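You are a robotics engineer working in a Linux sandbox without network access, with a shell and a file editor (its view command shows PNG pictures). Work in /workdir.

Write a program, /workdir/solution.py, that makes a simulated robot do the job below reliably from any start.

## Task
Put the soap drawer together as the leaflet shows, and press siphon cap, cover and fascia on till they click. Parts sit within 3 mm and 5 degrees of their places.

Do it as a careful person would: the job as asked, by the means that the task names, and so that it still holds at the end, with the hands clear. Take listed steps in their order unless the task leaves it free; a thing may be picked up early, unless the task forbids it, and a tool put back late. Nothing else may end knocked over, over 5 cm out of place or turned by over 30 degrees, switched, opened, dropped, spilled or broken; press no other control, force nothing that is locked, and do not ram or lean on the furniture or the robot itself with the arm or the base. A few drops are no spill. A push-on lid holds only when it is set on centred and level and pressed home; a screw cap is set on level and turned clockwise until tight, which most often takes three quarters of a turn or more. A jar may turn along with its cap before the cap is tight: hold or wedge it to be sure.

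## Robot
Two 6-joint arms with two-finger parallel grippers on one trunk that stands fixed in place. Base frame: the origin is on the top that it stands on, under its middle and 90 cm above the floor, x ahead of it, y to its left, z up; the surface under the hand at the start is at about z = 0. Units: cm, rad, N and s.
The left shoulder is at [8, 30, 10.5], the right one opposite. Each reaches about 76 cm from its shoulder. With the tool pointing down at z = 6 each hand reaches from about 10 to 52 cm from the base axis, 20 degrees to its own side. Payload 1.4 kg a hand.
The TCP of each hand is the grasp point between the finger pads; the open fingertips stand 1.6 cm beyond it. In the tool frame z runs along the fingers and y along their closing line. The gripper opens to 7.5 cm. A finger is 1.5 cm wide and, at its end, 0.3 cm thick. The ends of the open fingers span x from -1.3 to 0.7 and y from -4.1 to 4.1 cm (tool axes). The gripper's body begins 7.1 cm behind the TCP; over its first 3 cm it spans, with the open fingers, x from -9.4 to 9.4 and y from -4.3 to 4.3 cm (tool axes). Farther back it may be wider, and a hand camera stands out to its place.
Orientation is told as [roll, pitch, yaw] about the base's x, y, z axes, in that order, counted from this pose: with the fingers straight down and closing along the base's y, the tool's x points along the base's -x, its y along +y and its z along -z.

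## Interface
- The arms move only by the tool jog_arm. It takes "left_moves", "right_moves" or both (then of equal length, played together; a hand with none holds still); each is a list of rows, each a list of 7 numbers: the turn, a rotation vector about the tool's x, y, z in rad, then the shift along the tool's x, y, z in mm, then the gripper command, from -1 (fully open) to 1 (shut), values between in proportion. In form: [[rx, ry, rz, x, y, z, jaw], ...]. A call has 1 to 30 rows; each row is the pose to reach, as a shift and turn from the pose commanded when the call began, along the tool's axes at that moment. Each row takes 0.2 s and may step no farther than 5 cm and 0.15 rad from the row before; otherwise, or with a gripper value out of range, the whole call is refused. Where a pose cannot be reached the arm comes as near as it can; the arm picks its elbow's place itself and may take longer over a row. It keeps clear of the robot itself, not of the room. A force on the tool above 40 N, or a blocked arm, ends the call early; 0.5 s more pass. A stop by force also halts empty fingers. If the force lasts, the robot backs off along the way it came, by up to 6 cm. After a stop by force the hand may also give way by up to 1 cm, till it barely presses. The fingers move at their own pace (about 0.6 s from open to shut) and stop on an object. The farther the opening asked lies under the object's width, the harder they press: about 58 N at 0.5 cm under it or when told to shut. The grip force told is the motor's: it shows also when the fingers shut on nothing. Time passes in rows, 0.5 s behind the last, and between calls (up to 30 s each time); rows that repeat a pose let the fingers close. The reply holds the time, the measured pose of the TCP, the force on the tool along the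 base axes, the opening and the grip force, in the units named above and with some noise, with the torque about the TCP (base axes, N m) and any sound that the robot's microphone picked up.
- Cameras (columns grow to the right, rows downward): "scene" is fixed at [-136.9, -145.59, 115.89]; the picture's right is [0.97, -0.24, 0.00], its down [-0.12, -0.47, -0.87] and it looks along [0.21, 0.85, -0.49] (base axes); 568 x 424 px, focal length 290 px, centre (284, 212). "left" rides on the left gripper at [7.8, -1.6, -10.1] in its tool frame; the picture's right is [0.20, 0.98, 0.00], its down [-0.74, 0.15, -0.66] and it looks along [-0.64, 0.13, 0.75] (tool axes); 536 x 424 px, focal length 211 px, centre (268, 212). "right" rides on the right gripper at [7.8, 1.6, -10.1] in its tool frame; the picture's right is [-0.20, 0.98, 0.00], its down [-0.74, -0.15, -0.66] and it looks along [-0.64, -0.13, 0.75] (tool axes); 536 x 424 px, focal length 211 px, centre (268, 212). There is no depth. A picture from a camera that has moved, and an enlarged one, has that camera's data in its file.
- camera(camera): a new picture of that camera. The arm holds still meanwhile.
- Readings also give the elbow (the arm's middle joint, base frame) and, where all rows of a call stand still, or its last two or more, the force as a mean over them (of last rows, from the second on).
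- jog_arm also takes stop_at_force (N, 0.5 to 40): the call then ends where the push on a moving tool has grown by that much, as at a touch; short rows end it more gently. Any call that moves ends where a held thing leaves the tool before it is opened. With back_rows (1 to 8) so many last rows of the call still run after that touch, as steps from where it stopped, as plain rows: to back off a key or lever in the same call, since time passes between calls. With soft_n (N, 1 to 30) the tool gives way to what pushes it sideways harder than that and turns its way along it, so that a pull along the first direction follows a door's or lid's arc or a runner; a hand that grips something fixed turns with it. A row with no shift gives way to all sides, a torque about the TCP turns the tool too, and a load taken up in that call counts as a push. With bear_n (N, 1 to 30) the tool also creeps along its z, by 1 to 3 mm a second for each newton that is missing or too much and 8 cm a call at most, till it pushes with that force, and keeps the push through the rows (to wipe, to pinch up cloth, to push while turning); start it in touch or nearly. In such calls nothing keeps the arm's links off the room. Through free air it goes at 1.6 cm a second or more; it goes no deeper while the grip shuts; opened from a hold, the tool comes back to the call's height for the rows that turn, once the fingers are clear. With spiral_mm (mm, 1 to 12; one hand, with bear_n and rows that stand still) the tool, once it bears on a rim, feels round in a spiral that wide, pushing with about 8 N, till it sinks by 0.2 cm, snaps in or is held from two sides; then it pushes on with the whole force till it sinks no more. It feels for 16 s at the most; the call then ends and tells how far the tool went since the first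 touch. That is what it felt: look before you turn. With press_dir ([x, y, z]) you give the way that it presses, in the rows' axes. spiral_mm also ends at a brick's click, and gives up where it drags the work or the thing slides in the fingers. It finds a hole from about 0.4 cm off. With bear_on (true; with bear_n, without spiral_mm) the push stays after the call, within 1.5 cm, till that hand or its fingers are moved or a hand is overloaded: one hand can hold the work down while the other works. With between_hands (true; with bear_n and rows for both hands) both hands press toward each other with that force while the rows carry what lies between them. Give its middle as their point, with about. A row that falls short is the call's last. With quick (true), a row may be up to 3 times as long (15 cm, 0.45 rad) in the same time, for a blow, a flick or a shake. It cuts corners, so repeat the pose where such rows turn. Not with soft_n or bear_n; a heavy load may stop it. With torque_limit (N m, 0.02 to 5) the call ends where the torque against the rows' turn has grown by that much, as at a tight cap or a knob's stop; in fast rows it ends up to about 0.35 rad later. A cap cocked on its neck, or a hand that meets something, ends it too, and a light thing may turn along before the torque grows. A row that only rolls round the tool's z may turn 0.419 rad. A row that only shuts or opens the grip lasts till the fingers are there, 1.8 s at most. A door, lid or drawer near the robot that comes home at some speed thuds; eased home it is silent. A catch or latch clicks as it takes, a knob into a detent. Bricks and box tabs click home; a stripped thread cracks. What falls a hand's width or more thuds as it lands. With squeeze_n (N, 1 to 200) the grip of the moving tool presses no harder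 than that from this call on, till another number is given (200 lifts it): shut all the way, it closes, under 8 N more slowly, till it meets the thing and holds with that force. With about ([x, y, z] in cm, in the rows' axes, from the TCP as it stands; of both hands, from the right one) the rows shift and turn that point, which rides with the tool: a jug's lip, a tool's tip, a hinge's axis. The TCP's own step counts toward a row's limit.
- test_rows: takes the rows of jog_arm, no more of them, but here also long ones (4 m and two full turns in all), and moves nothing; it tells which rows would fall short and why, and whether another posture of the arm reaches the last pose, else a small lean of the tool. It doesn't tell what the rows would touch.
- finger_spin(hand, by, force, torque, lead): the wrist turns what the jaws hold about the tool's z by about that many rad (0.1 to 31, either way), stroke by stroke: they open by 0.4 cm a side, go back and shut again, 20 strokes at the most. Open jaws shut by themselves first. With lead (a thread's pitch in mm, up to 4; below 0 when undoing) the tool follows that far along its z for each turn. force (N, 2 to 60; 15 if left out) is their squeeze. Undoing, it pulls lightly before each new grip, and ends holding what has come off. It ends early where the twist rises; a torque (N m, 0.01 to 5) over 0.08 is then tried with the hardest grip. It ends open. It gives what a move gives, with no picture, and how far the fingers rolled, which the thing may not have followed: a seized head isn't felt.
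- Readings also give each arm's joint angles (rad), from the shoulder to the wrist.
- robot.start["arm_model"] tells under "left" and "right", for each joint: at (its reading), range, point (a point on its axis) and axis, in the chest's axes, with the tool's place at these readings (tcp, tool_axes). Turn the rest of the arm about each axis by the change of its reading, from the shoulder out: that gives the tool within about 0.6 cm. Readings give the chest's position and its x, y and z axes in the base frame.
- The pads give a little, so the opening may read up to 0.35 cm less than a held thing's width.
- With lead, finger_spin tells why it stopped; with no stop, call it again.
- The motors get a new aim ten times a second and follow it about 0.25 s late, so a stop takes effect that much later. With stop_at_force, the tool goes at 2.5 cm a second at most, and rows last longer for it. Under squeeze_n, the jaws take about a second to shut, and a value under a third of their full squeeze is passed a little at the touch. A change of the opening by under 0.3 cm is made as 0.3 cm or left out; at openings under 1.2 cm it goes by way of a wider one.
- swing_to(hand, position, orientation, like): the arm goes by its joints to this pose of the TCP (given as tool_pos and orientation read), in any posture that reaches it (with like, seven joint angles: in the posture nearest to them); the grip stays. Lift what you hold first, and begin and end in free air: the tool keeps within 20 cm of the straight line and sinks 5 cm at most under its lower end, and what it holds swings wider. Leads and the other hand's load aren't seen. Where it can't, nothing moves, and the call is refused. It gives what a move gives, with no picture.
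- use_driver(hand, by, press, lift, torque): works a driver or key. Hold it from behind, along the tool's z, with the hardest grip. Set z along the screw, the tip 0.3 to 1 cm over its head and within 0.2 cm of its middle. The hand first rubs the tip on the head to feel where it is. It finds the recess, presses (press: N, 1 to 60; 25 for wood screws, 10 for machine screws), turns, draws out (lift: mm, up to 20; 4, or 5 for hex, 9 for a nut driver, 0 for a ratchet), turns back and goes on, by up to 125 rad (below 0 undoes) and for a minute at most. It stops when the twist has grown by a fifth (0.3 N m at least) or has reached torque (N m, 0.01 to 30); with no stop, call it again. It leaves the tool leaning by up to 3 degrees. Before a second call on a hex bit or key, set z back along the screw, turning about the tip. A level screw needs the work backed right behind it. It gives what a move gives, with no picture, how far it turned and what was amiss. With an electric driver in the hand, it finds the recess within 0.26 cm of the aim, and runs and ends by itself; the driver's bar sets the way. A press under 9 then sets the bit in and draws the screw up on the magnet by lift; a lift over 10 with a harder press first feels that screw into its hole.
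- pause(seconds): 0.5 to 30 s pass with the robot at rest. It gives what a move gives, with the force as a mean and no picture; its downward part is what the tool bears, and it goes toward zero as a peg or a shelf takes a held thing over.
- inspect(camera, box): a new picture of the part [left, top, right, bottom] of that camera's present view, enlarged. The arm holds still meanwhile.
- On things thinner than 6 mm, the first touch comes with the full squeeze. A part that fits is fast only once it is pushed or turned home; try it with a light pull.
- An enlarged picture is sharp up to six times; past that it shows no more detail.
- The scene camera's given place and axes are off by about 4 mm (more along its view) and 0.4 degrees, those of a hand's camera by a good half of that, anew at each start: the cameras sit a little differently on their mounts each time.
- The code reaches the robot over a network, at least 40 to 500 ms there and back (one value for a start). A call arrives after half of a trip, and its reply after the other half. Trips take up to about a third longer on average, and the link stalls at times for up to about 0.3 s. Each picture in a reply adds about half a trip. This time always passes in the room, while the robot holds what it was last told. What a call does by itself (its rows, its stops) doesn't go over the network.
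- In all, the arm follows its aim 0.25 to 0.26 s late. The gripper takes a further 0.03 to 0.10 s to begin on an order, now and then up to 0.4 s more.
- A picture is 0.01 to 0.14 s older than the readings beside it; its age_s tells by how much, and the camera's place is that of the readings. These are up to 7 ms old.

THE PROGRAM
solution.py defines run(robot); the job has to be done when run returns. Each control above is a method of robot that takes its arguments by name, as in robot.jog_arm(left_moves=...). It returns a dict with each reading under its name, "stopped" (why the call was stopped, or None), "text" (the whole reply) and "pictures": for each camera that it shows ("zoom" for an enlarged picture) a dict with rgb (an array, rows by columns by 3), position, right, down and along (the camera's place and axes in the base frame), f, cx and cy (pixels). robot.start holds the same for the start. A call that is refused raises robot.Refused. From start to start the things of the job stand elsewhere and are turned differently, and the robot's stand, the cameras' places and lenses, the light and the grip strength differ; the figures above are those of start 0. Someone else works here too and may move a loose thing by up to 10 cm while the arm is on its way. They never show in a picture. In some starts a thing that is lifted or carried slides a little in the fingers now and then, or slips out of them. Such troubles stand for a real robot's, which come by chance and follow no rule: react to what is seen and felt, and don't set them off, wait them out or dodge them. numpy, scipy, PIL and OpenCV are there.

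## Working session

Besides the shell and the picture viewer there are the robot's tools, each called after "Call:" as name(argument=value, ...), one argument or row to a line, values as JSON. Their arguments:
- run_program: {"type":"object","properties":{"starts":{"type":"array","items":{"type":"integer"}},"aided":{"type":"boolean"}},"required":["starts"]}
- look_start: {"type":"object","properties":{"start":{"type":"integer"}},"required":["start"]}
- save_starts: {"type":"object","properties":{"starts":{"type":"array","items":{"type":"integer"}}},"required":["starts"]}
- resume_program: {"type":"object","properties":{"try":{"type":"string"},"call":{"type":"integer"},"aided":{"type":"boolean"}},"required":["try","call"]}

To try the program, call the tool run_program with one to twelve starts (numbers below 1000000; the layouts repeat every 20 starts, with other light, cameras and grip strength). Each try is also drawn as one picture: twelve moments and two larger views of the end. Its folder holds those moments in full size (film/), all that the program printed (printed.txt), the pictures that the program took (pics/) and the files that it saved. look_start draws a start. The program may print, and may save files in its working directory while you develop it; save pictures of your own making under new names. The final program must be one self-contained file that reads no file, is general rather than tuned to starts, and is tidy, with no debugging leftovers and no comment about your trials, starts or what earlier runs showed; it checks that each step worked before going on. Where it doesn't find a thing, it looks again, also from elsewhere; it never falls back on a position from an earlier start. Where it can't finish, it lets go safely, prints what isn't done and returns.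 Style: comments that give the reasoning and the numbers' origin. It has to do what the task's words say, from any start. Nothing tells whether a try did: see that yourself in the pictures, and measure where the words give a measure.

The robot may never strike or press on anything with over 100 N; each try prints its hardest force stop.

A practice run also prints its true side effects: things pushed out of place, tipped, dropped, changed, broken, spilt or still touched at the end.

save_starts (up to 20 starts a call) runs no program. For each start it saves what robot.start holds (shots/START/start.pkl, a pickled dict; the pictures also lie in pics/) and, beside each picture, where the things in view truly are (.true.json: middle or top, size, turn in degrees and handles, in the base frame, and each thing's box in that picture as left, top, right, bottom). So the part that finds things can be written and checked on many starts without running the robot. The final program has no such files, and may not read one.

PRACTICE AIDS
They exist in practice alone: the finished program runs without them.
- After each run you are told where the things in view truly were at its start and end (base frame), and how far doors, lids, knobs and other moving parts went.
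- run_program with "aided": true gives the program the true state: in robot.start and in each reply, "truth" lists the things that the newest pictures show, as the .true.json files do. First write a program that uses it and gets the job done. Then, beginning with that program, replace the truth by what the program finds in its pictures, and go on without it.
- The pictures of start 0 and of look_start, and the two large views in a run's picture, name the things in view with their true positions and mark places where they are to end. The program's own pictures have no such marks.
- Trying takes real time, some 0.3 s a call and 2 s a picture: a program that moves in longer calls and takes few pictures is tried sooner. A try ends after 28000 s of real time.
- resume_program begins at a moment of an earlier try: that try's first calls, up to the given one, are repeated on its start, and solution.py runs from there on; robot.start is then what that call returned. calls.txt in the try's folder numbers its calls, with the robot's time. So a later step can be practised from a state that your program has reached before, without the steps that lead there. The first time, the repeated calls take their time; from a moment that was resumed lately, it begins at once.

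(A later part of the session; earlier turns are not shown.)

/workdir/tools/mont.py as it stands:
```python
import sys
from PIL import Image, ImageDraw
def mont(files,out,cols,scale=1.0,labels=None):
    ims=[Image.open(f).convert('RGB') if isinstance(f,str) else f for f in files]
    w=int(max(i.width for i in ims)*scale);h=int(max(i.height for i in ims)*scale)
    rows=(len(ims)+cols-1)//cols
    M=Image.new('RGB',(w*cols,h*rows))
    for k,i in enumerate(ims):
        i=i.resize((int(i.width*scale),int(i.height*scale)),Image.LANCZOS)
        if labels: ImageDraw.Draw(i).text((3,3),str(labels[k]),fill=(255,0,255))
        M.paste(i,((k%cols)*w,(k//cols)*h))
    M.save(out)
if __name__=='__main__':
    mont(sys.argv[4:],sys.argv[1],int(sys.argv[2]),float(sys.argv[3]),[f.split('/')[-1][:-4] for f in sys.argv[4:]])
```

View /workdir/view/l.png

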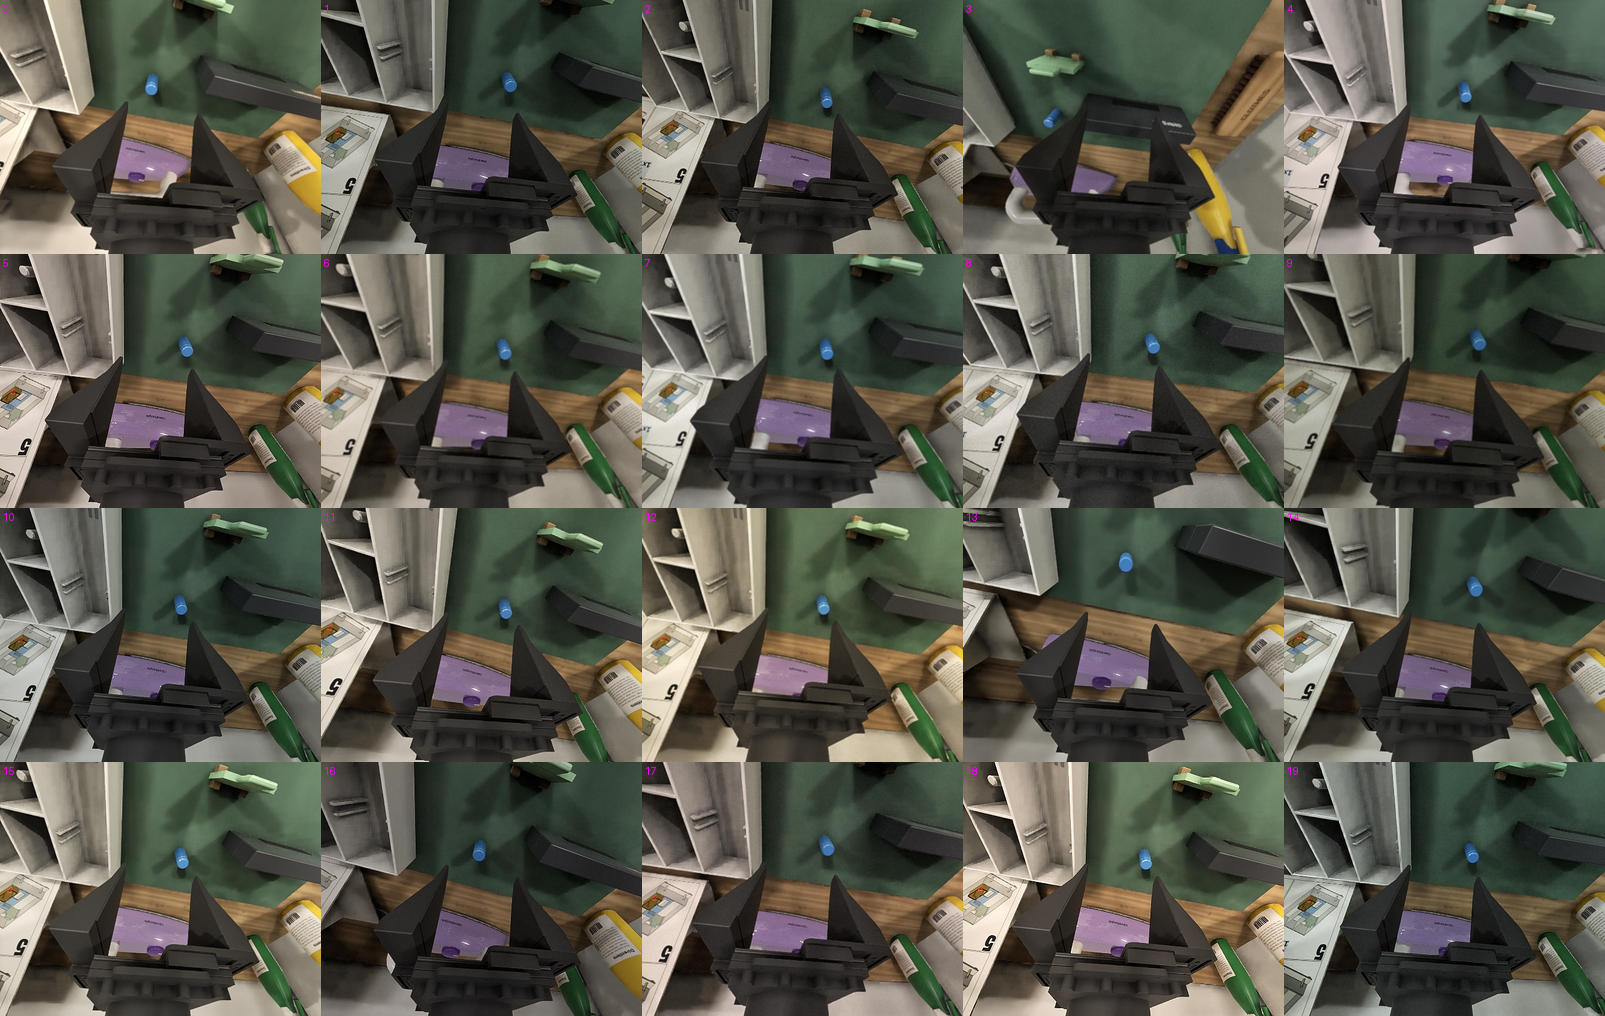

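```bash
cd /workdir; cat > tools/base.py <<'E'
import numpy as np, pickle, json
from scipy.spatial.transform import Rotation as Rot
R0=np.diag([-1.,1.,-1.])
def ori2R(o): return Rot.from_euler('xyz',o).as_matrix()@R0
def R2ori(R): return Rot.from_matrix(R@R0).as_euler('xyz')
E
python3 -c "
import sys; sys.path.insert(0,'tools')
from base import *
for s in range(20):
    st=pickle.load(open(f'shots/{s}/start.pkl','rb'))
    for h in ('left','right'):
        R=ori2R(st[h+'_orientation']); p=np.array(st[h+'_tool_pos']); c=st['pictures'][h]
        if s<4: print(s,h,st[h+'_orientation'],np.round(R.T@(c['position']-p),2),np.round(R.T@c['right'],3),np.round(R.T@c['along'],3),c['f'],c['cx'], np.abs(R.T-np.array(st['arm_model'][h]['tool_axes'])).max().round(4))
"
cat > solution.py <<'E'
import numpy as np, pickle
from scipy.spatial.transform import Rotation as Rot
R0=np.diag([-1.,1.,-1.])
def ori2R(o): return Rot.from_euler('xyz',o).as_matrix()@R0
def R2ori(R): return Rot.from_matrix(R@R0).as_euler('xyz')
LOG=[]
def run(robot):
    def rec(tag,r):
        LOG.append((tag,r)); 
        print('##',tag); print(r['text'])
        return r
    def swing(h,p,o):
        try: return rec(f'swing {h} {p} {o}',robot.swing_to(hand=h,position=list(p),orientation=list(o)))
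        except robot.Refused as e: print('refused',h,p,o,e)
    rec('start',robot.start)
    # leaflet
    rec('up',robot.jog_arm(right_moves=[[0,0,0,0,0,-30*k,-1] for k in range(1,6)],left_moves=[[0,0,0,0,0,-30*k,-1] for k in range(1,6)]))
    swing('right',[38,-14,24],[0,-0.0,0])
    rec('cam',robot.camera(camera='right'))
    swing('right',[38,-14,26],[0,-0.3,0])
    rec('cam',robot.camera(camera='right'))
    swing('right',[38,-14,26],[0,-0.8,0])
    rec('cam',robot.camera(camera='right'))
    swing('right',[38,-14,28],[0,-1.2,0])
    rec('cam',robot.camera(camera='right'))
    rec('insp',robot.inspect(camera='right',box=[100,0,400,200]))
    pickle.dump(LOG,open('log.pkl','wb'))
E
```

```text
0 left [-0.007, 0.021, 0.0] [  7.8   -1.69 -10.03] [ 0.202  0.979 -0.001] [-0.643  0.133  0.754] 211.1 268.0 0.0008
0 right [0.005, 0.03, 0.002] [  7.8    1.63 -10.23] [-0.204  0.979 -0.001] [-0.644 -0.134  0.754] 211.1 268.0 0.0008
1 left [-0.005, 0.017, 0.0] [  7.82  -1.67 -10.08] [ 0.202  0.979 -0.001] [-0.643  0.134  0.754] 211.1 268.0 0.0008
1 right [0.0, 0.033, 0.001] [  7.81   1.6  -10.22] [-0.204  0.979 -0.002] [-0.644 -0.133  0.753] 211.1 268.0 0.0007
2 left [-0.007, 0.04, -0.002] [  7.79  -1.6  -10.07] [0.204 0.979 0.002] [-0.642  0.133  0.755] 211.1 268.0 0.0009
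2 right [-0.001, 0.031, -0.002] [  7.8    1.66 -10.23] [-0.202  0.98   0.001] [-0.642 -0.133  0.755] 211.1 268.0 0.001
3 left [-0.002, 0.005, 0.0] [  7.83  -1.53 -10.05] [0.205 0.979 0.   ] [-0.641  0.134  0.756] 211.1 268.0 0.0008
3 right [0.002, 0.021, 0.0] [  7.86   1.66 -10.27] [-0.201  0.98   0.001] [-0.642 -0.132  0.755] 211.1 268.0 0.0006
```

Call:
run_program(
  starts=[0],
  aided=true,
)

```text
start 0: the program ran to its end; ended at 6 s after 10 calls; force stops 0; side effects: none; picture: runs/002_start0/film.png
truly, at the start (base frame, cm): soap drawer tub middle [34.3, 11.0, 4.1], turned -90.0 degrees; liquid gate middle [30.5, 31.0, 4.3], turned -90.0 degrees; bleach insert middle [36.5, -20.0, 4.2], turned -90.0 degrees; siphon cap middle [40.5, 28.0, 2.9], turned -90.0 degrees; softener cover middle [34.5, -27.5, 2.2], turned -90.0 degrees; drawer fascia middle [36.5, 42.5, 4.6], turned -90.0 degrees; steamer switch middle [55.0, -35.7, 5.6], turned to -0.0 degrees (shut 0.0, open 50.0); garment steamer middle [52.2, -45.4, 11.8], turned -90.0 degrees; steamer lid middle [55.0, -41.7, 15.5], turned to -0.0 degrees (shut 0.0, open 95.0); green project board middle [34.5, 11.0, 1.1], turned -90.0 degrees; iron heat dial middle [62.5, 28.5, 7.9], turned to 0.0 degrees (shut 0.0, open 270.0); iron middle [62.5, 30.0, 7.6], turned -90.0 degrees; lint roller middle [27.0, -45.0, 2.6], turned -85.0 degrees; leaflet middle [59.0, -12.8, 13.7], turned -90.0 degrees; steam button middle [55.0, -50.2, 15.2], slid to -0.0 (shut 0.0, open 0.3); starch spray bottle middle [48.9, 61.0, 11.6], turned -170.0 degrees
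truly, at the end (base frame, cm): soap drawer tub middle [34.3, 11.0, 4.1], turned -90.0 degrees; liquid gate middle [30.5, 31.0, 4.3], turned -90.0 degrees; bleach insert middle [36.5, -20.0, 4.2], turned -90.0 degrees; siphon cap middle [40.5, 28.0, 2.9], turned -90.0 degrees; softener cover middle [34.5, -27.5, 2.2], turned -90.0 degrees; drawer fascia middle [36.5, 42.5, 4.6], turned -90.0 degrees; iron heat dial middle [62.5, 28.5, 7.9], turned to 0.0 degrees (shut 0.0, open 270.0); green project board middle [34.5, 11.0, 1.1], turned -90.0 degrees; iron middle [62.5, 30.0, 7.6], turned -90.0 degrees; leaflet middle [59.0, -12.8, 13.7], turned -90.0 degrees; starch spray bottle middle [48.9, 61.0, 11.6], turned -170.0 degrees; steamer lid middle [55.0, -41.7, 15.5], turned to -0.0 degrees (shut 0.0, open 95.0); clothes brush middle [31.0, 61.0, 1.8], turned -176.0 degrees; steamer switch middle [55.0, -35.7, 5.6], turned to -0.0 degrees (shut 0.0, open 50.0); stain remover trigger middle [61.5, 59.7, 18.1], turned to -0.0 degrees (shut 0.0, open 20.0); garment steamer middle [52.2, -45.4, 11.8], turned -90.0 degrees
truly, parts that move: steamer switch turns from 0 (shut) to 50 (open) degrees: -0 at the start, -0 to -0 on the way, -0 at the end; steamer lid turns from 0 (shut) to 95 (open) degrees: -0 at the start, -0 to -0 on the way, -0 at the end; iron heat dial turns from 0 (shut) to 270 (open) degrees: 0 at the start, 0 to 0 on the way, 0 at the end; steam button slides from 0 (shut) to 3 (open) mm: -0 at the start, -0 to -0 on the way, -0 at the end; stain remover trigger turns from 0 (shut) to 20 (open) degrees: -0 at the start, -0 to -0 on the way, -0 at the end
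69, 1.531, 1.562, 0.005]
left_elbow: [19.59, 29.89, 34.2]
right_tool_pos: [39.8, -29.68, 14.64]
right_orientation: [0.005, 0.021, 0.0]
right_contact_force: [-4.4, -0.2, -1.3]
right_wrist_torque: [0.01, -0.08, -0.03]
right_opening: 7.5
right_finger_force: 0.0
right_joint angles: [0.007, 0.466, 0.0, 1.166, 1.531, 1.566, 0.005]
right_elbow: [19.9, -29.89, 34.11]
right hand out of reach, approached as far as the arm can: row 1 (row 1: joint 4 at its end (1 is at the shoulder); short by 0.5 cm and 0.0 rad)
left joints allow a turn about the tool's z of: [0.0, 0.0]
right joints allow a turn about the tool's z of: [2.094, -2.094]
chest position: [-0.01, 0.01, 10.5]
chest axes: [[1.0, 0.0, 0.0], [0.0, 1.0, 0.0], [0.0, 0.0, 1.0]]
refused right [38, -14, 24] [0, -0.0, 0] it found no way there; nothing moved
## cam
taken
refused right [38, -14, 26] [0, -0.3, 0] it found no way there; nothing moved
## cam
taken
## swing right [38, -14, 26] [0, -0.8, 0]
time_s: 3.4
left_tool_pos: [39.67, 29.66, 14.85]
left_orientation: [-0.007, 0.014, -0.002]
left_contact_force: [-4.6, 0.0, -3.2]
left_wrist_torque: [0.0, -0.11, 0.05]
left_opening: 7.5
left_finger_force: 0.1
left_joint angles: [0.007, 0.456, 0.0, 1.171, 1.529, 1.564, 0.005]
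left_elbow: [19.59, 29.89, 34.2]
right_tool_pos: [37.99, -13.97, 26.31]
right_orientation: [0.012, -0.805, -0.009]
right_contact_force: [1.9, 0.1, 2.0]
right_wrist_torque: [0.02, 0.04, 0.05]
right_opening: 7.5
right_finger_force: 0.2
right_joint angles: [0.604, -0.08, 0.0, 1.492, 1.018, 1.986, 0.45]
right_elbow: [5.89, -30.1, 36.79]
chest position: [-0.01, 0.01, 10.5]
chest axes: [[1.0, 0.0, 0.0], [0.0, 1.0, 0.0], [0.0, 0.0, 1.0]]
## cam
taken
## swing right [38, -14, 28] [0, -1.2, 0]
time_s: 4.9
left_tool_pos: [39.7, 29.65, 14.85]
left_orientation: [-0.007, 0.012, -0.002]
left_contact_force: [0.7, -0.4, 0.1]
left_wrist_torque: [-0.01, -0.02, 0.02]
left_opening: 7.5
left_finger_force: 0.1
left_joint angles: [0.007, 0.456, 0.0, 1.173, 1.527, 1.564, 0.005]
left_elbow: [19.59, 29.89, 34.2]
right_tool_pos: [38.09, -13.96, 28.09]
right_orientation: [0.004, -1.198, -0.009]
right_contact_force: [1.6, -0.3, 1.7]
right_wrist_torque: [0.0, 0.04, 0.05]
right_opening: 7.5
right_finger_force: 0.0
right_joint angles: [0.724, -0.335, 0.0, 1.895, 0.496, 2.239, 0.316]
right_elbow: [1.01, -34.39, 35.39]
chest position: [-0.01, 0.01, 10.5]
chest axes: [[1.0, 0.0, 0.0], [0.0, 1.0, 0.0], [0.0, 0.0, 1.0]]
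## cam
taken
## insp
1.79 times; it has an f, cx and cy of its own
```

```bash
cd /workdir; ls -R runs/002_start0 | head -50; cat runs/002_start0/calls.txt; python3 tools/mont.py view/a.png 2 1.5 $(ls runs/002_start0/pics/*.png | tail -3)
```

```text
runs/002_start0:
calls.txt
film
film.png
log.pkl
pics
printed.txt
solution.py

runs/002_start0/film:
00_0s.png
01_0s.png
02_0s.png
03_5s.png
04_5s.png
05_5s.png
06_5s.png
07_5s.png
08_5s.png
09_6s.png
10_6s.png
11_6s.png

runs/002_start0/pics:
000_left.json
000_left.png
000_right.json
000_right.png
000_scene.json
000_scene.png
003_right.json
003_right.png
005_right.json
005_right.png
007_right.json
007_right.png
009_right.json
009_right.png
011_zoom.json
011_zoom.png
1 0.9 s jog_arm
2 1.3 s camera
3 1.9 s camera
4 3.4 s swing_to
5 3.6 s camera
6 4.9 s swing_to
7 5.2 s camera
8 5.5 s inspect
```

View /workdir/view/a.png

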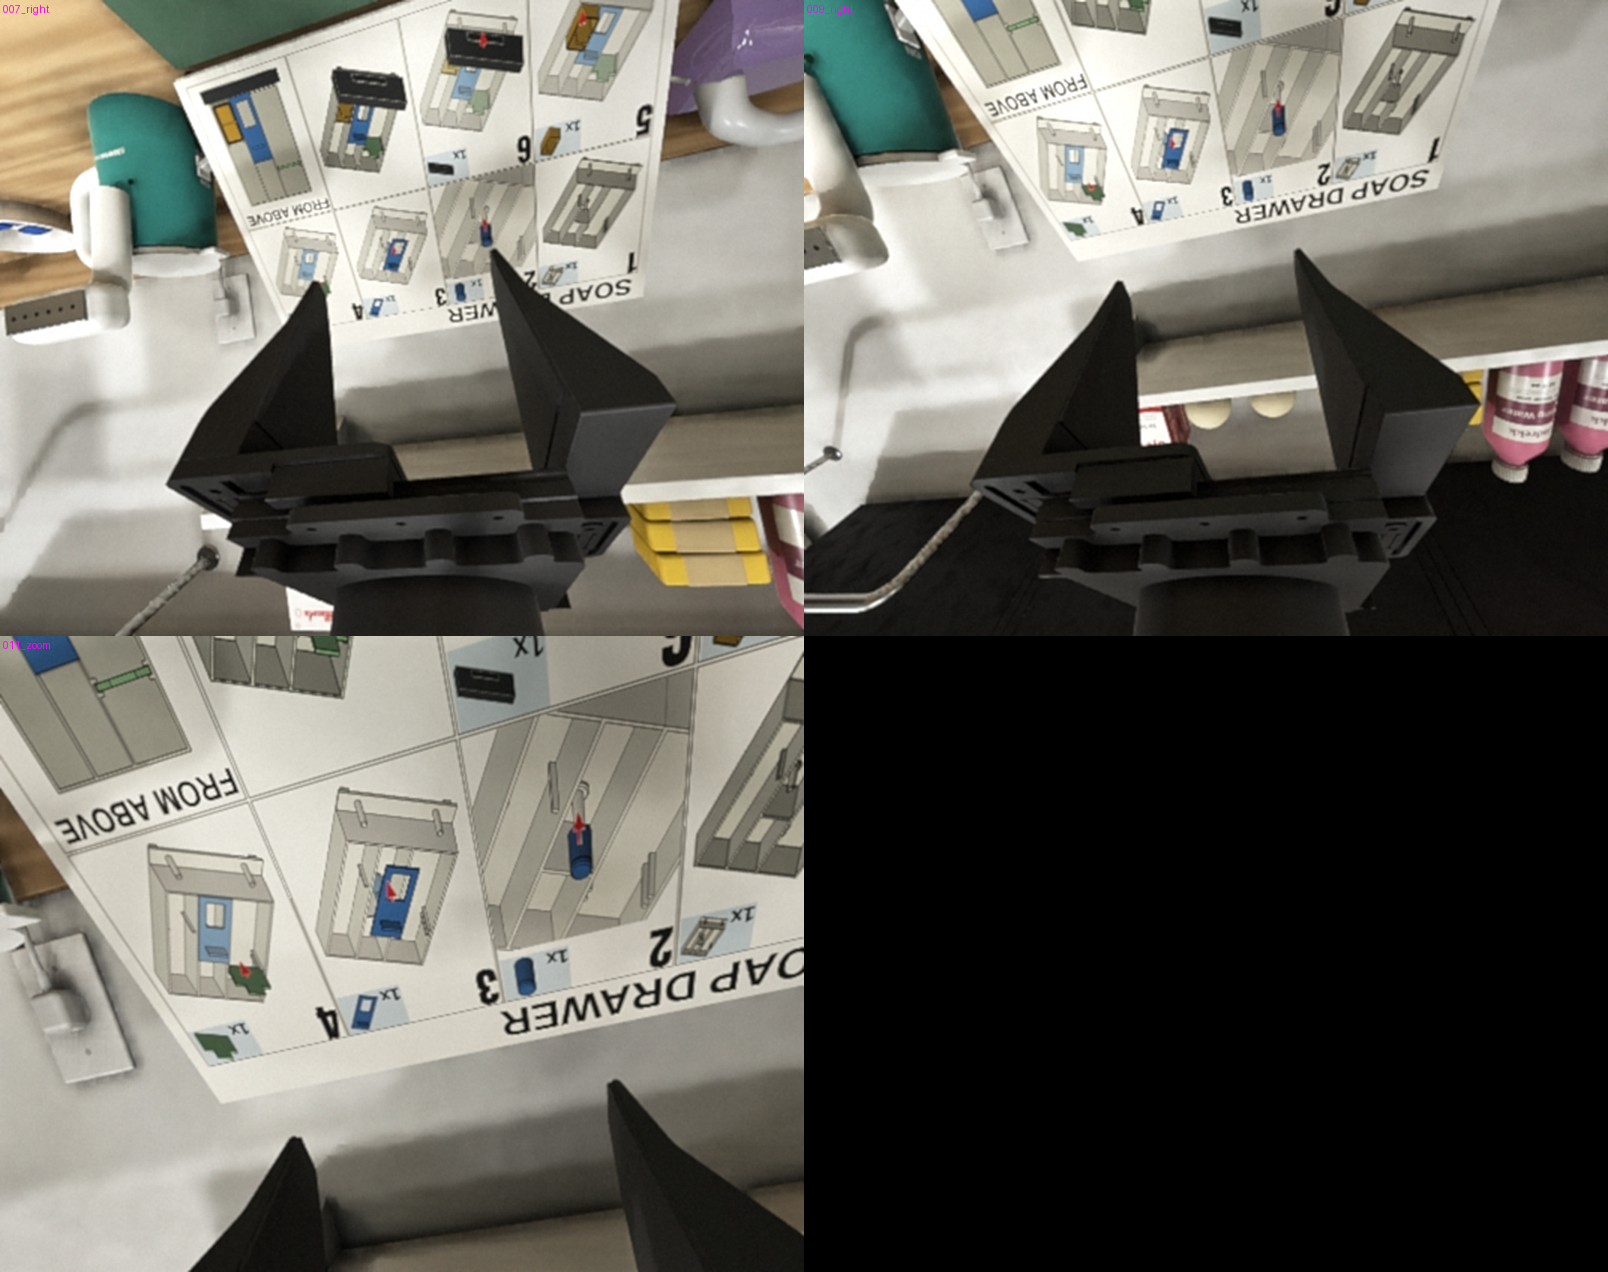

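View /workdir/runs/002_start0/film.png

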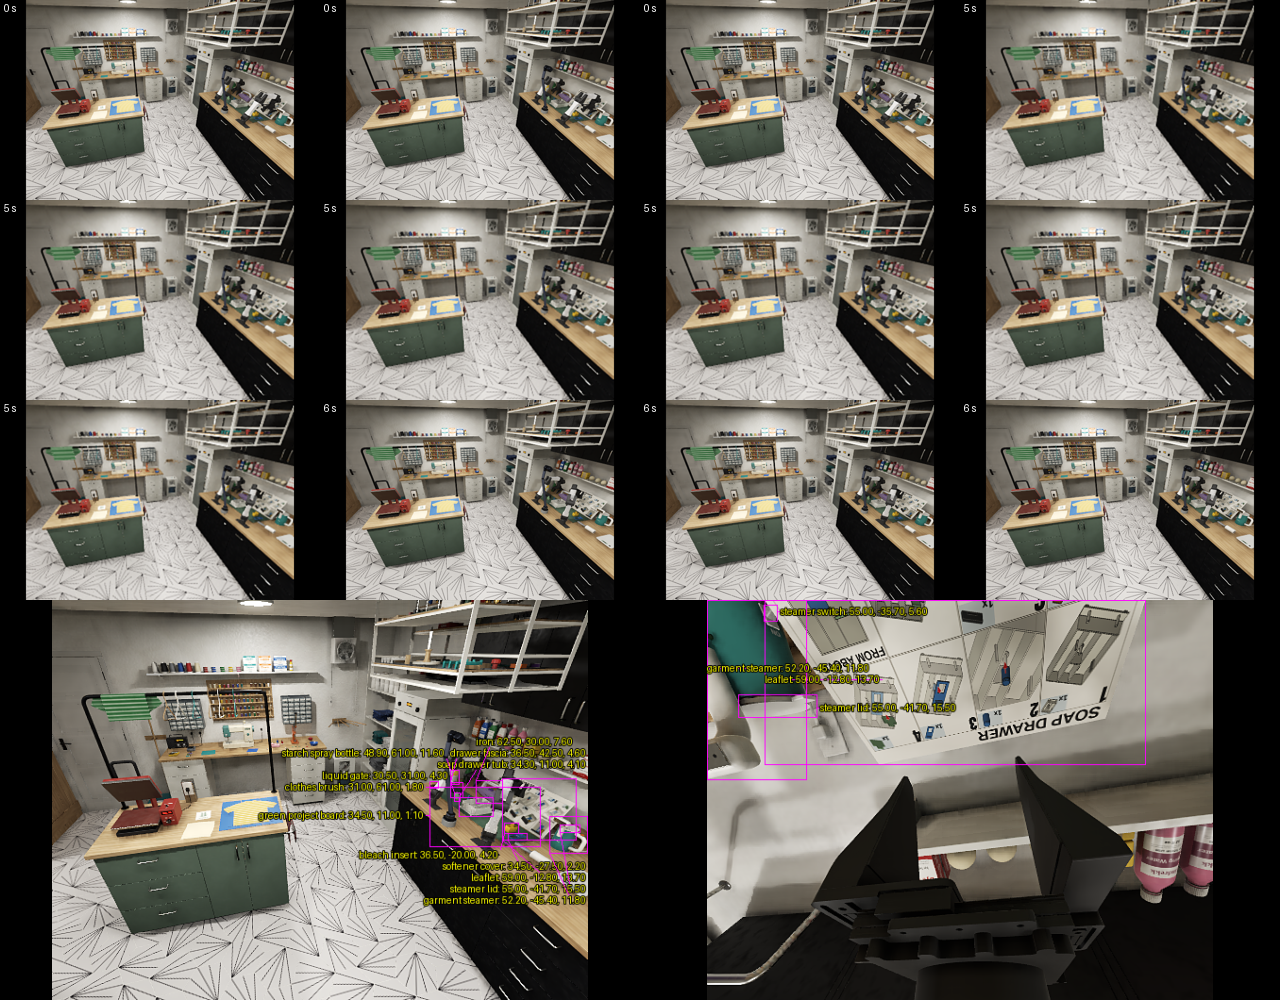

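```bash
cd /workdir; cat >> tools/base.py <<'E'
def rv(v): return Rot.from_rotvec(v).as_matrix()
class Arm:
    def __init__(s,m,chest=(0,0,10.5)):
        k=[0,1,3,4,5,6]
        s.q0=np.array(m['at'])[k]; s.rng=np.array(m['range'])[k]
        s.pt=np.array(m['point'])[k]+chest; s.ax=np.array(m['axis'])[k]; s.ax/=np.linalg.norm(s.ax,axis=1)[:,None]
        s.p0=np.array(m['tcp'])+chest; s.Rt=Rot.from_matrix(np.array(m['tool_axes']).T).as_matrix()
    def fk(s,q,jac=False):
        R=np.eye(3);t=np.zeros(3);A=[];P=[]
        for i in range(6):
            A.append(R@s.ax[i]);P.append(R@s.pt[i]+t)
            Q=rv(s.ax[i]*(q[i]-s.q0[i])); t=t+R@(s.pt[i]-Q@s.pt[i]); R=R@Q
        p=R@s.p0+t; R=R@s.Rt
        if not jac: return p,R
        A=np.array(A);P=np.array(P)
        return p,R,np.vstack([np.cross(A,p-P).T,A.T]),A,P
    def ik(s,p,R,q=None):
        q=s.q0.copy() if q is None else np.array(q,float)
        for it in range(60):
            pp,RR,J,_,_=s.fk(q,True)
            e=np.r_[p-pp,20*Rot.from_matrix(R@RR.T).as_rotvec()]
            if np.abs(e).max()<1e-3: break
            J=J.copy();J[3:]*=20
            d=np.linalg.solve(J.T@J+0.5*np.eye(6),J.T@e); d*=min(1,0.4/np.abs(d).max())
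            q=q+d
        return q,np.abs(e).max(),np.minimum(q-s.rng[:,0],s.rng[:,1]-q)
E
python3 -c "
import sys; sys.path.insert(0,'tools')
from base import *
st=pickle.load(open('shots/0/start.pkl','rb'))
a=Arm(st['arm_model']['left'])
L=pickle.load(open('runs/002_start0/log.pkl','rb'))
b=Arm(st['arm_model']['right'])
for t,r in L:
    if 'right_tool_pos' in r:
        q=np.array(r['right_joint angles'])[[0,1,3,4,5,6]]; p,R=b.fk(q); print(t,p.round(2),r['right_tool_pos'],R2ori(R).round(3),r['right_orientation'], list(r.keys()) if t=='up' else '')
    else: print(t,list(r.keys()))
for pitch in (0.3,0,-0.1,-0.2,-0.3,-0.45,-0.6):
  row=[]
  for r in (10,14,18,22,26,30,34,38,42,46,50,54):
    zs=[]
    for z in np.arange(0,45,1.):
        q,e,m=a.ik(np.array([6+r,30,z]),ori2R([0,pitch,0]))
        if e<0.01 and m.min()>0: zs.append(z)
    row.append(f'{r}:{int(min(zs))}-{int(max(zs))}' if zs else f'{r}:-')
  print(pitch,row)
"
```

```text
start [ 39.8  -29.66  12.  ] [39.83, -29.65, 12.0] [0.005 0.029 0.002] [0.005, 0.03, 0.002] 
up [ 39.77 -29.66  14.65] [39.8, -29.68, 14.64] [0.005 0.021 0.002] [0.005, 0.021, 0.0] ['stopped', 'text', 'time_s', 'left_tool_pos', 'left_orientation', 'left_contact_force', 'left_wrist_torque', 'left_opening', 'left_finger_force', 'left_joint angles', 'left_elbow', 'right_tool_pos', 'right_orientation', 'right_contact_force', 'right_wrist_torque', 'right_opening', 'right_finger_force', 'right_joint angles', 'right_elbow', 'right hand out of reach, approached as far as the arm can', "left joints allow a turn about the tool's z of", "right joints allow a turn about the tool's z of", 'chest position', 'chest axes', 'truth', 'pictures']
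cam ['stopped', 'text', 'taken', 'truth', 'pictures']
cam ['stopped', 'text', 'taken', 'truth', 'pictures']
swing right [38, -14, 26] [0, -0.8, 0] [ 37.95 -13.97  26.32] [37.99, -13.97, 26.31] [ 0.013 -0.805 -0.008] [0.012, -0.805, -0.009] 
cam ['stopped', 'text', 'taken', 'truth', 'pictures']
swing right [38, -14, 28] [0, -1.2, 0] [ 38.07 -13.96  28.07] [38.09, -13.96, 28.09] [ 1.000e-03 -1.196e+00 -6.000e-03] [0.004, -1.198, -0.009] 
cam ['stopped', 'text', 'taken', 'truth', 'pictures']
insp ['stopped', 'text', '1.79 times; it has an f, cx and cy of its own', 'truth', 'pictures']
0.3 ['10:0-12', '14:0-12', '18:0-12', '22:0-12', '26:0-10', '30:0-8', '34:0-5', '38:0-0', '42:-', '46:-', '50:-', '54:-']
0 ['10:0-14', '14:0-16', '18:0-17', '22:0-18', '26:0-17', '30:0-16', '34:0-15', '38:0-12', '42:0-9', '46:0-3', '50:-', '54:-']
-0.1 ['10:0-16', '14:0-18', '18:0-19', '22:0-20', '26:0-20', '30:0-19', '34:0-18', '38:0-16', '42:0-13', '46:0-8', '50:-', '54:-']
-0.2 ['10:0-17', '14:0-19', '18:0-21', '22:0-22', '26:0-22', '30:0-22', '34:0-21', '38:0-19', '42:0-16', '46:0-12', '50:0-6', '54:-']
-0.3 ['10:0-18', '14:0-21', '18:0-23', '22:0-24', '26:0-24', '30:0-24', '34:0-23', '38:0-22', '42:0-20', '46:0-16', '50:0-11', '54:0-2']
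-0.45 ['10:0-21', '14:0-24', '18:0-26', '22:0-27', '26:0-28', '30:0-28', '34:0-28', '38:0-26', '42:0-25', '46:0-22', '50:0-17', '54:0-11']
-0.6 ['10:0-24', '14:0-27', '18:0-30', '22:0-31', '26:0-32', '30:0-32', '34:0-32', '38:0-31', '42:0-29', '46:0-26', '50:0-23', '54:0-18']
```

```bash
cd /workdir; cat > tools/exp_head.py <<'E'
import numpy as np, pickle
from scipy.spatial.transform import Rotation as Rot
R0=np.diag([-1.,1.,-1.])
def ori2R(o): return Rot.from_euler('xyz',o).as_matrix()@R0
def R2ori(R): return Rot.from_matrix(R@R0).as_euler('xyz')
LOG=[]
class X:
    def __init__(s,robot): s.r=robot; s.last=robot.start; s.rec('start',robot.start)
    def rec(s,tag,r):
        if 'left_tool_pos' in r: s.last=r
        LOG.append((tag,r,{k:v for k,v in s.last.items() if k.startswith(('left_','right_'))})); return r
    def swing(s,h,p,o):
        try:
            r=s.rec(f'swing {h} {p} {o}',s.r.swing_to(hand=h,position=[float(v) for v in p],orientation=[float(v) for v in o]))
            if r['stopped']: print('stopped',p,r['stopped'])
            return r
        except s.r.Refused as e: print('refused',h,p,o,e)
    def cam(s,h,tag='cam'): return s.rec(tag,s.r.camera(camera=h))
    def zoom(s,h,c,w,tag='zoom'):
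        hh=w*424/536
        x=min(max(c[0]-w/2,0),536-w); y=min(max(c[1]-hh/2,0),424-hh)
        return s.rec(tag,s.r.inspect(camera=h,box=[int(x),int(y),int(x+w),int(y+hh)]))
    def save(s): pickle.dump(LOG,open('log.pkl','wb'))
E
cat tools/exp_head.py > solution.py; cat >> solution.py <<'E'
def run(robot):
    x=X(robot)
    x.swing('right',[36,-20,20],[0,-0.5,0])
    x.swing('right',[40,-14,28],[0,-0.6,0])
    x.cam('right')
    for cy in (70,150,220):
        for cx in (190,290,390):
            x.zoom('right',(cx,cy),134)
    x.save()
E
```

```text
(no output)
```

Call:
run_program(
  starts=[0],
)

```text
start 0: the program ran to its end; ended at 6 s after 12 calls; force stops 0; side effects: none; picture: runs/003_start0/film.png
truly, at the start (base frame, cm): soap drawer tub middle [34.3, 11.0, 4.1], turned -90.0 degrees; liquid gate middle [30.5, 31.0, 4.3], turned -90.0 degrees; bleach insert middle [36.5, -20.0, 4.2], turned -90.0 degrees; siphon cap middle [40.5, 28.0, 2.9], turned -90.0 degrees; softener cover middle [34.5, -27.5, 2.2], turned -90.0 degrees; drawer fascia middle [36.5, 42.5, 4.6], turned -90.0 degrees; steamer switch middle [55.0, -35.7, 5.6], turned to -0.0 degrees (shut 0.0, open 50.0); garment steamer middle [52.2, -45.4, 11.8], turned -90.0 degrees; steamer lid middle [55.0, -41.7, 15.5], turned to -0.0 degrees (shut 0.0, open 95.0); green project board middle [34.5, 11.0, 1.1], turned -90.0 degrees; iron heat dial middle [62.5, 28.5, 7.9], turned to 0.0 degrees (shut 0.0, open 270.0); iron middle [62.5, 30.0, 7.6], turned -90.0 degrees; lint roller middle [27.0, -45.0, 2.6], turned -85.0 degrees; leaflet middle [59.0, -12.8, 13.7], turned -90.0 degrees; steam button middle [55.0, -50.2, 15.2], slid to -0.0 (shut 0.0,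 open 0.3); starch spray bottle middle [48.9, 61.0, 11.6], turned -170.0 degrees
truly, at the end (base frame, cm): soap drawer tub middle [34.3, 11.0, 4.1], turned -90.0 degrees; liquid gate middle [30.5, 31.0, 4.3], turned -90.0 degrees; bleach insert middle [36.5, -20.0, 4.2], turned -90.0 degrees; siphon cap middle [40.5, 28.0, 2.9], turned -90.0 degrees; softener cover middle [34.5, -27.5, 2.2], turned -90.0 degrees; drawer fascia middle [36.5, 42.5, 4.6], turned -90.0 degrees; green project board middle [34.5, 11.0, 1.1], turned -90.0 degrees; iron heat dial middle [62.5, 28.5, 7.9], turned to 0.0 degrees (shut 0.0, open 270.0); iron middle [62.5, 30.0, 7.6], turned -90.0 degrees; leaflet middle [59.0, -12.8, 13.7], turned -90.0 degrees; starch spray bottle middle [48.9, 61.0, 11.6], turned -170.0 degrees; steamer lid middle [55.0, -41.7, 15.5], turned to -0.0 degrees (shut 0.0, open 95.0); clothes brush middle [31.0, 61.0, 1.8], turned -176.0 degrees; steamer switch middle [55.0, -35.7, 5.6], turned to -0.0 degrees (shut 0.0, open 50.0); garment steamer middle [52.2, -45.4, 11.8], turned -90.0 degrees; stain remover trigger middle [61.5, 59.7, 18.1], turned to -0.0 degrees (shut 0.0, open 20.0)
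truly, parts that move: steamer switch turns from 0 (shut) to 50 (open) degrees: -0 at the start, -0 to -0 on the way, -0 at the end; steamer lid turns from 0 (shut) to 95 (open) degrees: -0 at the start, -0 to -0 on the way, -0 at the end; iron heat dial turns from 0 (shut) to 270 (open) degrees: 0 at the start, 0 to 0 on the way, 0 at the end; steam button slides from 0 (shut) to 3 (open) mm: -0 at the start, -0 to -0 on the way, -0 at the end; stain remover trigger turns from 0 (shut) to 20 (open) degrees: -0 at the start, -0 to -0 on the way, -0 at the end
```

```bash
cd /workdir; cat > tools/leaf.py <<'E'
import sys; sys.path.insert(0,'tools')
from base import *
import cv2
L=pickle.load(open(sys.argv[1],'rb'))
def proj(c,P):
    d=P-c['position']; z=d@c['along']
    return np.stack([c['cx']+c['f']*(d@c['right'])/z,c['cy']+c['f']*(d@c['down'])/z],-1)
W,H=1700,1250
u=np.linspace(0,1,W)[None,:,None];v=np.linspace(0,1,H)[:,None,None]
P=np.array([68.6,10,27.4])+u*np.array([0,-46,0])+v*np.array([-19.3,0,-27.4])
out=np.zeros((H,W,3),np.uint8)
for t,r,_ in L[1:]:
    for k,c in r.get('pictures',{}).items():
        m=proj(c,P).astype(np.float32)
        im=cv2.remap(c['rgb'],m[...,0],m[...,1],cv2.INTER_CUBIC)
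        ok=(m[...,0]>1)&(m[...,0]<c['rgb'].shape[1]-2)&(m[...,1]>1)&(m[...,1]<c['rgb'].shape[0]-2)
        out[ok]=im[ok]
cv2.imwrite('view/a.png',out[...,::-1])
E
python3 tools/leaf.py runs/003_start0/log.pkl
```

```text
(no output)
```

View /workdir/view/a.png

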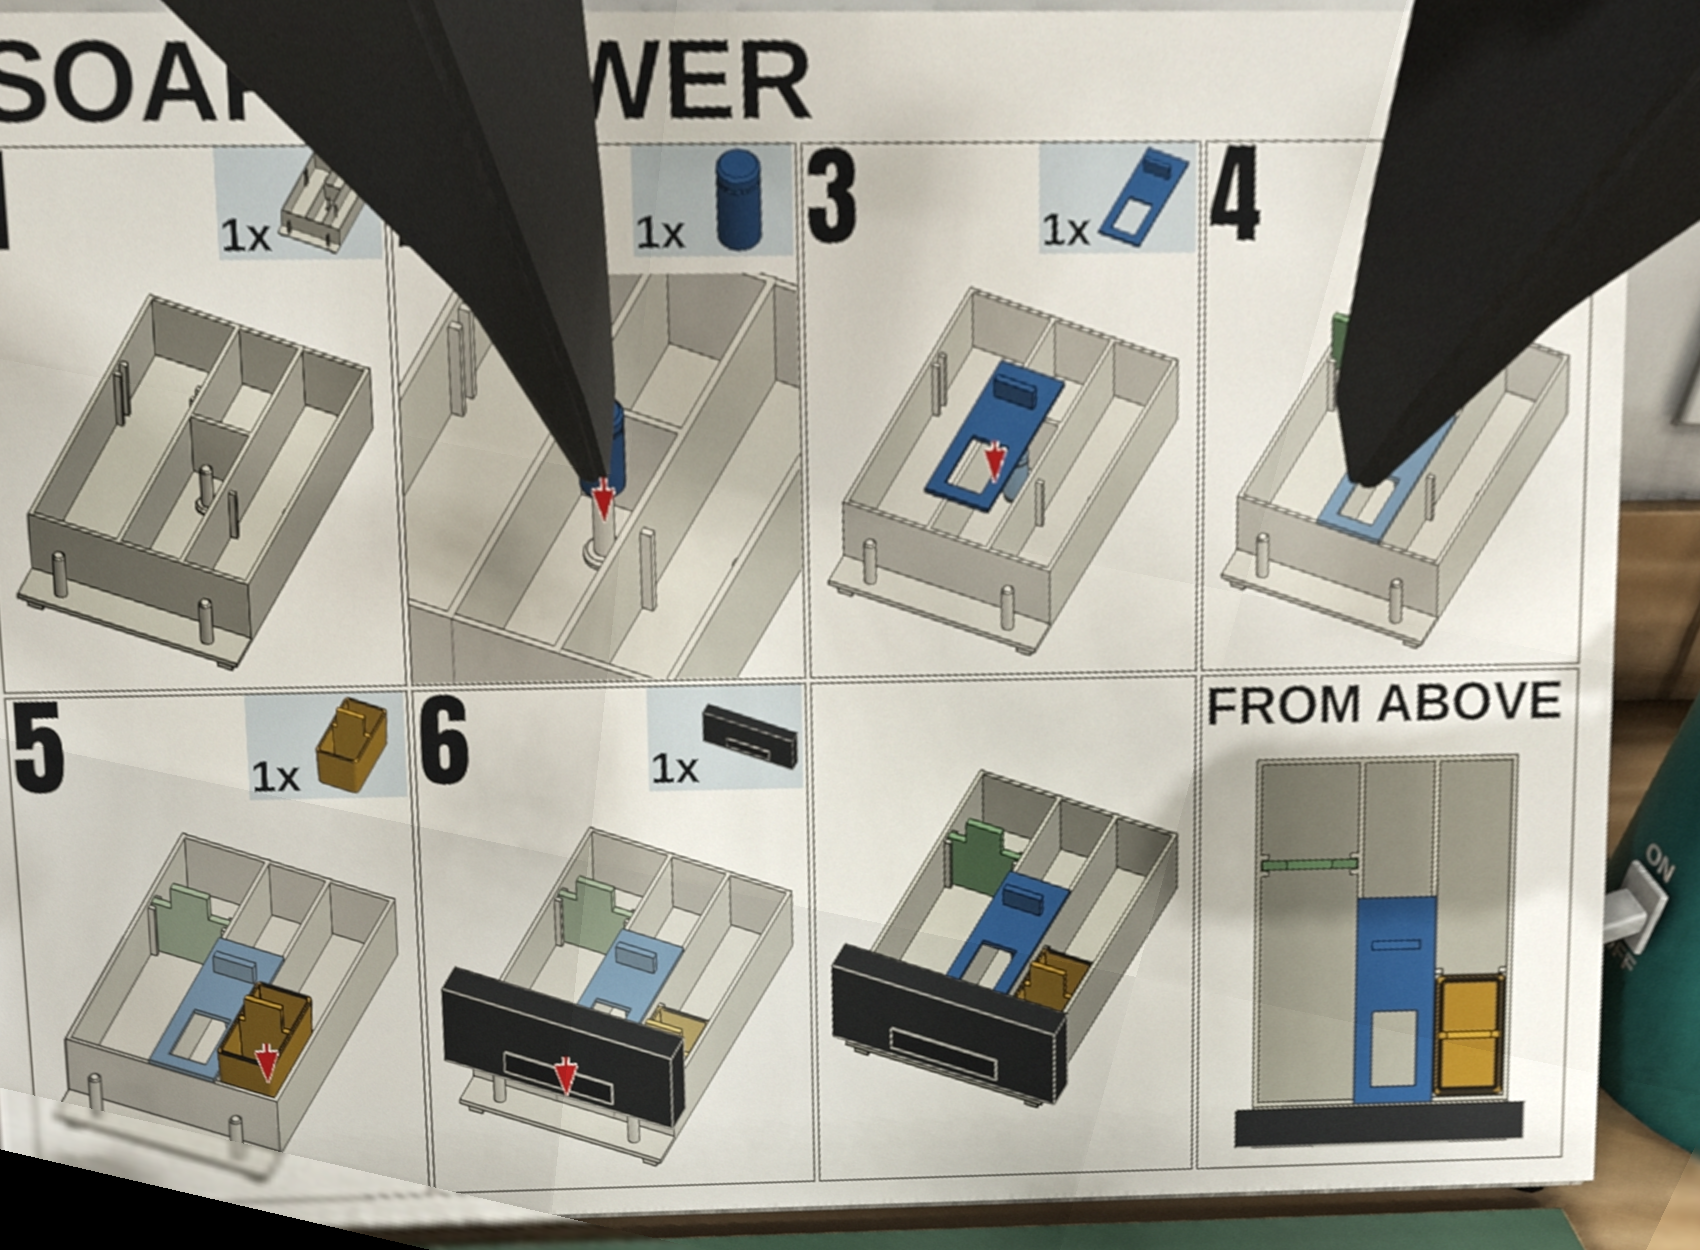

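```bash
cd /workdir; cat tools/exp_head.py > solution.py; cat >> solution.py <<'E'
def Ryp(yaw,pitch,roll=0,spin=0):
    R=Rot.from_euler('z',yaw).as_matrix()@Rot.from_euler('y',pitch).as_matrix()@Rot.from_euler('x',roll).as_matrix()@Rot.from_euler('z',spin).as_matrix()@R0
    return R2ori(R)
def proj(c,P):
    d=np.array(P)-c['position']; z=d@c['along']
    return np.array([c['cx']+c['f']*(d@c['right'])/z,c['cy']+c['f']*(d@c['down'])/z])
def run(robot):
    x=X(robot)
    def view(h,p,o,pts,w=268):
        if x.swing(h,p,o) is None: return
        robot.pause(seconds=0.5)
        c=x.cam(h)['pictures'][h]
        for P in pts: x.zoom(h,proj(c,P),w)
    x.swing('left',[33,29,16],[0,0,0])
    view('left',[24,16,16],[0,0,0],[[27,16,5],[36,16,5]])
    view('left',[32,16,16],[0,0,0],[[29,16,5],[38,16,5]])
    view('left',[40,16,13.5],[0,0,0],[[38,16,5]])
    view('left',[29,18,17],[0,0,-1.5],[[29,14,5],[37,14,5]])
    view('left',[33,13,15],[0,0,1.3],[[29,16,5],[37,16,5]])
    view('left',[22,16,13],Ryp(0,-0.5),[[26,16,4]])
    x.swing('left',[28,33,16],[0,0,0])
    view('left',[28,36,13],[0,0,0],[[30.5,36,4]],134)
    view('left',[30,38,13],[0,0,-1.5],[[30.5,36,4],[40.5,33,3]],134)
    view('left',[38,33,11],[0,0,0],[[40.5,33,3]],100)
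    view('left',[32,47,14],[0,0,0],[[36.5,47.5,4]])
    view('left',[37,47,14],[0,0,1.9],[[36.5,47.5,4]])
    view('right',[32,-20,13],[0,0,0],[[34.5,-22.5,2],[36.5,-15,4]],180)
    view('right',[35,-20,12],[0,0,1.5],[[34.5,-22.5,2],[36.5,-15,4]],180)
    view('right',[35,-18,12],[0,0,-1.3],[[34.5,-22.5,2],[36.5,-15,4]],180)
    x.save()
E
```

```text
(no output)
```

Call:
run_program(
  starts=[4],
  aided=true,
)

```text
start 4: the program ran to its end; ended at 44 s after 66 calls; force stops 0; side effects: none; picture: runs/004_start4/film.png
truly, at the start (base frame, cm): soap drawer tub middle [34.3, 16.0, 4.1], turned -90.0 degrees; liquid gate middle [30.5, 36.0, 4.3], turned -90.0 degrees; bleach insert middle [36.5, -15.0, 4.2], turned -90.0 degrees; siphon cap middle [40.5, 33.0, 2.9], turned -90.0 degrees; softener cover middle [34.5, -22.5, 2.2], turned -90.0 degrees; drawer fascia middle [36.5, 47.5, 4.6], turned -90.0 degrees; green project board middle [34.5, 16.0, 1.1], turned -90.0 degrees; steamer switch middle [55.0, -30.7, 5.6], turned to -0.0 degrees (shut 0.0, open 50.0); garment steamer middle [52.2, -40.4, 11.8], turned -90.0 degrees; steamer lid middle [55.0, -36.7, 15.5], turned to -0.0 degrees (shut 0.0, open 95.0); iron heat dial middle [62.5, 33.5, 7.9], turned to 0.0 degrees (shut 0.0, open 270.0); leaflet middle [59.0, -7.8, 13.7], turned -90.0 degrees; iron middle [62.5, 35.0, 7.6], turned -90.0 degrees; lint roller middle [27.0, -40.0, 2.6], turned -85.0 degrees; steam button middle [55.0, -45.2, 15.2], slid to -0.0 (shut 0.0, open 0.3); starch spray bottle middle [48.9, 66.0, 11.6], turned -170.0 degrees
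truly, at the end (base frame, cm): soap drawer tub middle [34.3, 16.0, 4.1], turned -90.0 degrees; liquid gate middle [30.5, 36.0, 4.3], turned -90.0 degrees; bleach insert middle [30.3, -13.0, 4.2], turned -94.0 degrees; softener cover middle [34.5, -22.5, 2.2], turned -90.0 degrees; drawer fascia middle [36.5, 47.5, 4.6], turned -90.0 degrees; starch trigger middle [45.4, 65.4, 18.1], turned to -0.0 degrees (shut 0.0, open 20.0); clothes brush middle [31.0, 66.0, 1.8], turned -176.0 degrees; starch spray bottle middle [48.9, 66.0, 11.6], turned -170.0 degrees; leaflet middle [59.0, -7.8, 13.7], turned -90.0 degrees; garment steamer middle [52.2, -40.4, 11.8], turned -90.0 degrees; steamer lid middle [55.0, -36.7, 15.5], turned to -0.0 degrees (shut 0.0, open 95.0); lint roller middle [27.0, -40.0, 2.6], turned -85.0 degrees; iron middle [62.5, 35.0, 7.6], turned -90.0 degrees; green project board middle [34.5, 16.0, 1.1], turned -90.0 degrees; stain remover spray bottle middle [64.9, 66.0, 11.6], turned -160.0 degrees; garment steamer cord middle [68.1, -43.5, 3.8]
truly, parts that move: steamer switch turns from 0 (shut) to 50 (open) degrees: -0 at the start, -0 to -0 on the way, -0 at the end; steamer lid turns from 0 (shut) to 95 (open) degrees: -0 at the start, -0 to -0 on the way, -0 at the end; iron heat dial turns from 0 (shut) to 270 (open) degrees: 0 at the start, 0 to 0 on the way, 0 at the end; steam button slides from 0 (shut) to 3 (open) mm: -0 at the start, -0 to -0 on the way, -0 at the end; starch trigger turns from 0 (shut) to 20 (open) degrees: -0 at the start, -0 to -0 on the way, -0 at the end; stain remover trigger turns from 0 (shut) to 20 (open) degrees: -0 at the start, -0 to -0 on the way, -0 at the end
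```

```bash
cd /workdir; cat runs/004_start4/printed.txt; cat > tools/show.py <<'E'
import sys; sys.path.insert(0,'tools')
import pickle, numpy as np
from PIL import Image
from mont import mont
def pics(path):
    L=pickle.load(open(path,'rb')); out=[]
    for t,r,s in L[1:]:
        for k,c in r.get('pictures',{}).items(): out.append((t,k,c,s,r))
    return out
if __name__=='__main__':
    P=pics(sys.argv[1]); idx=eval(sys.argv[4]) if len(sys.argv)>4 else range(len(P))
    idx=[i for i in idx if i<len(P)]
    mont([Image.fromarray(P[i][2]['rgb'][::-1,::-1].copy()) for i in idx],'view/a.png',int(sys.argv[2]),float(sys.argv[3]),[f'{i} {P[i][0]}' for i in idx]); print(len(P))
E
python3 tools/show.py runs/004_start4/log.pkl 3 1.0 "[0,1,2,3,4,5,6,7,8]"
```

```text
36
```

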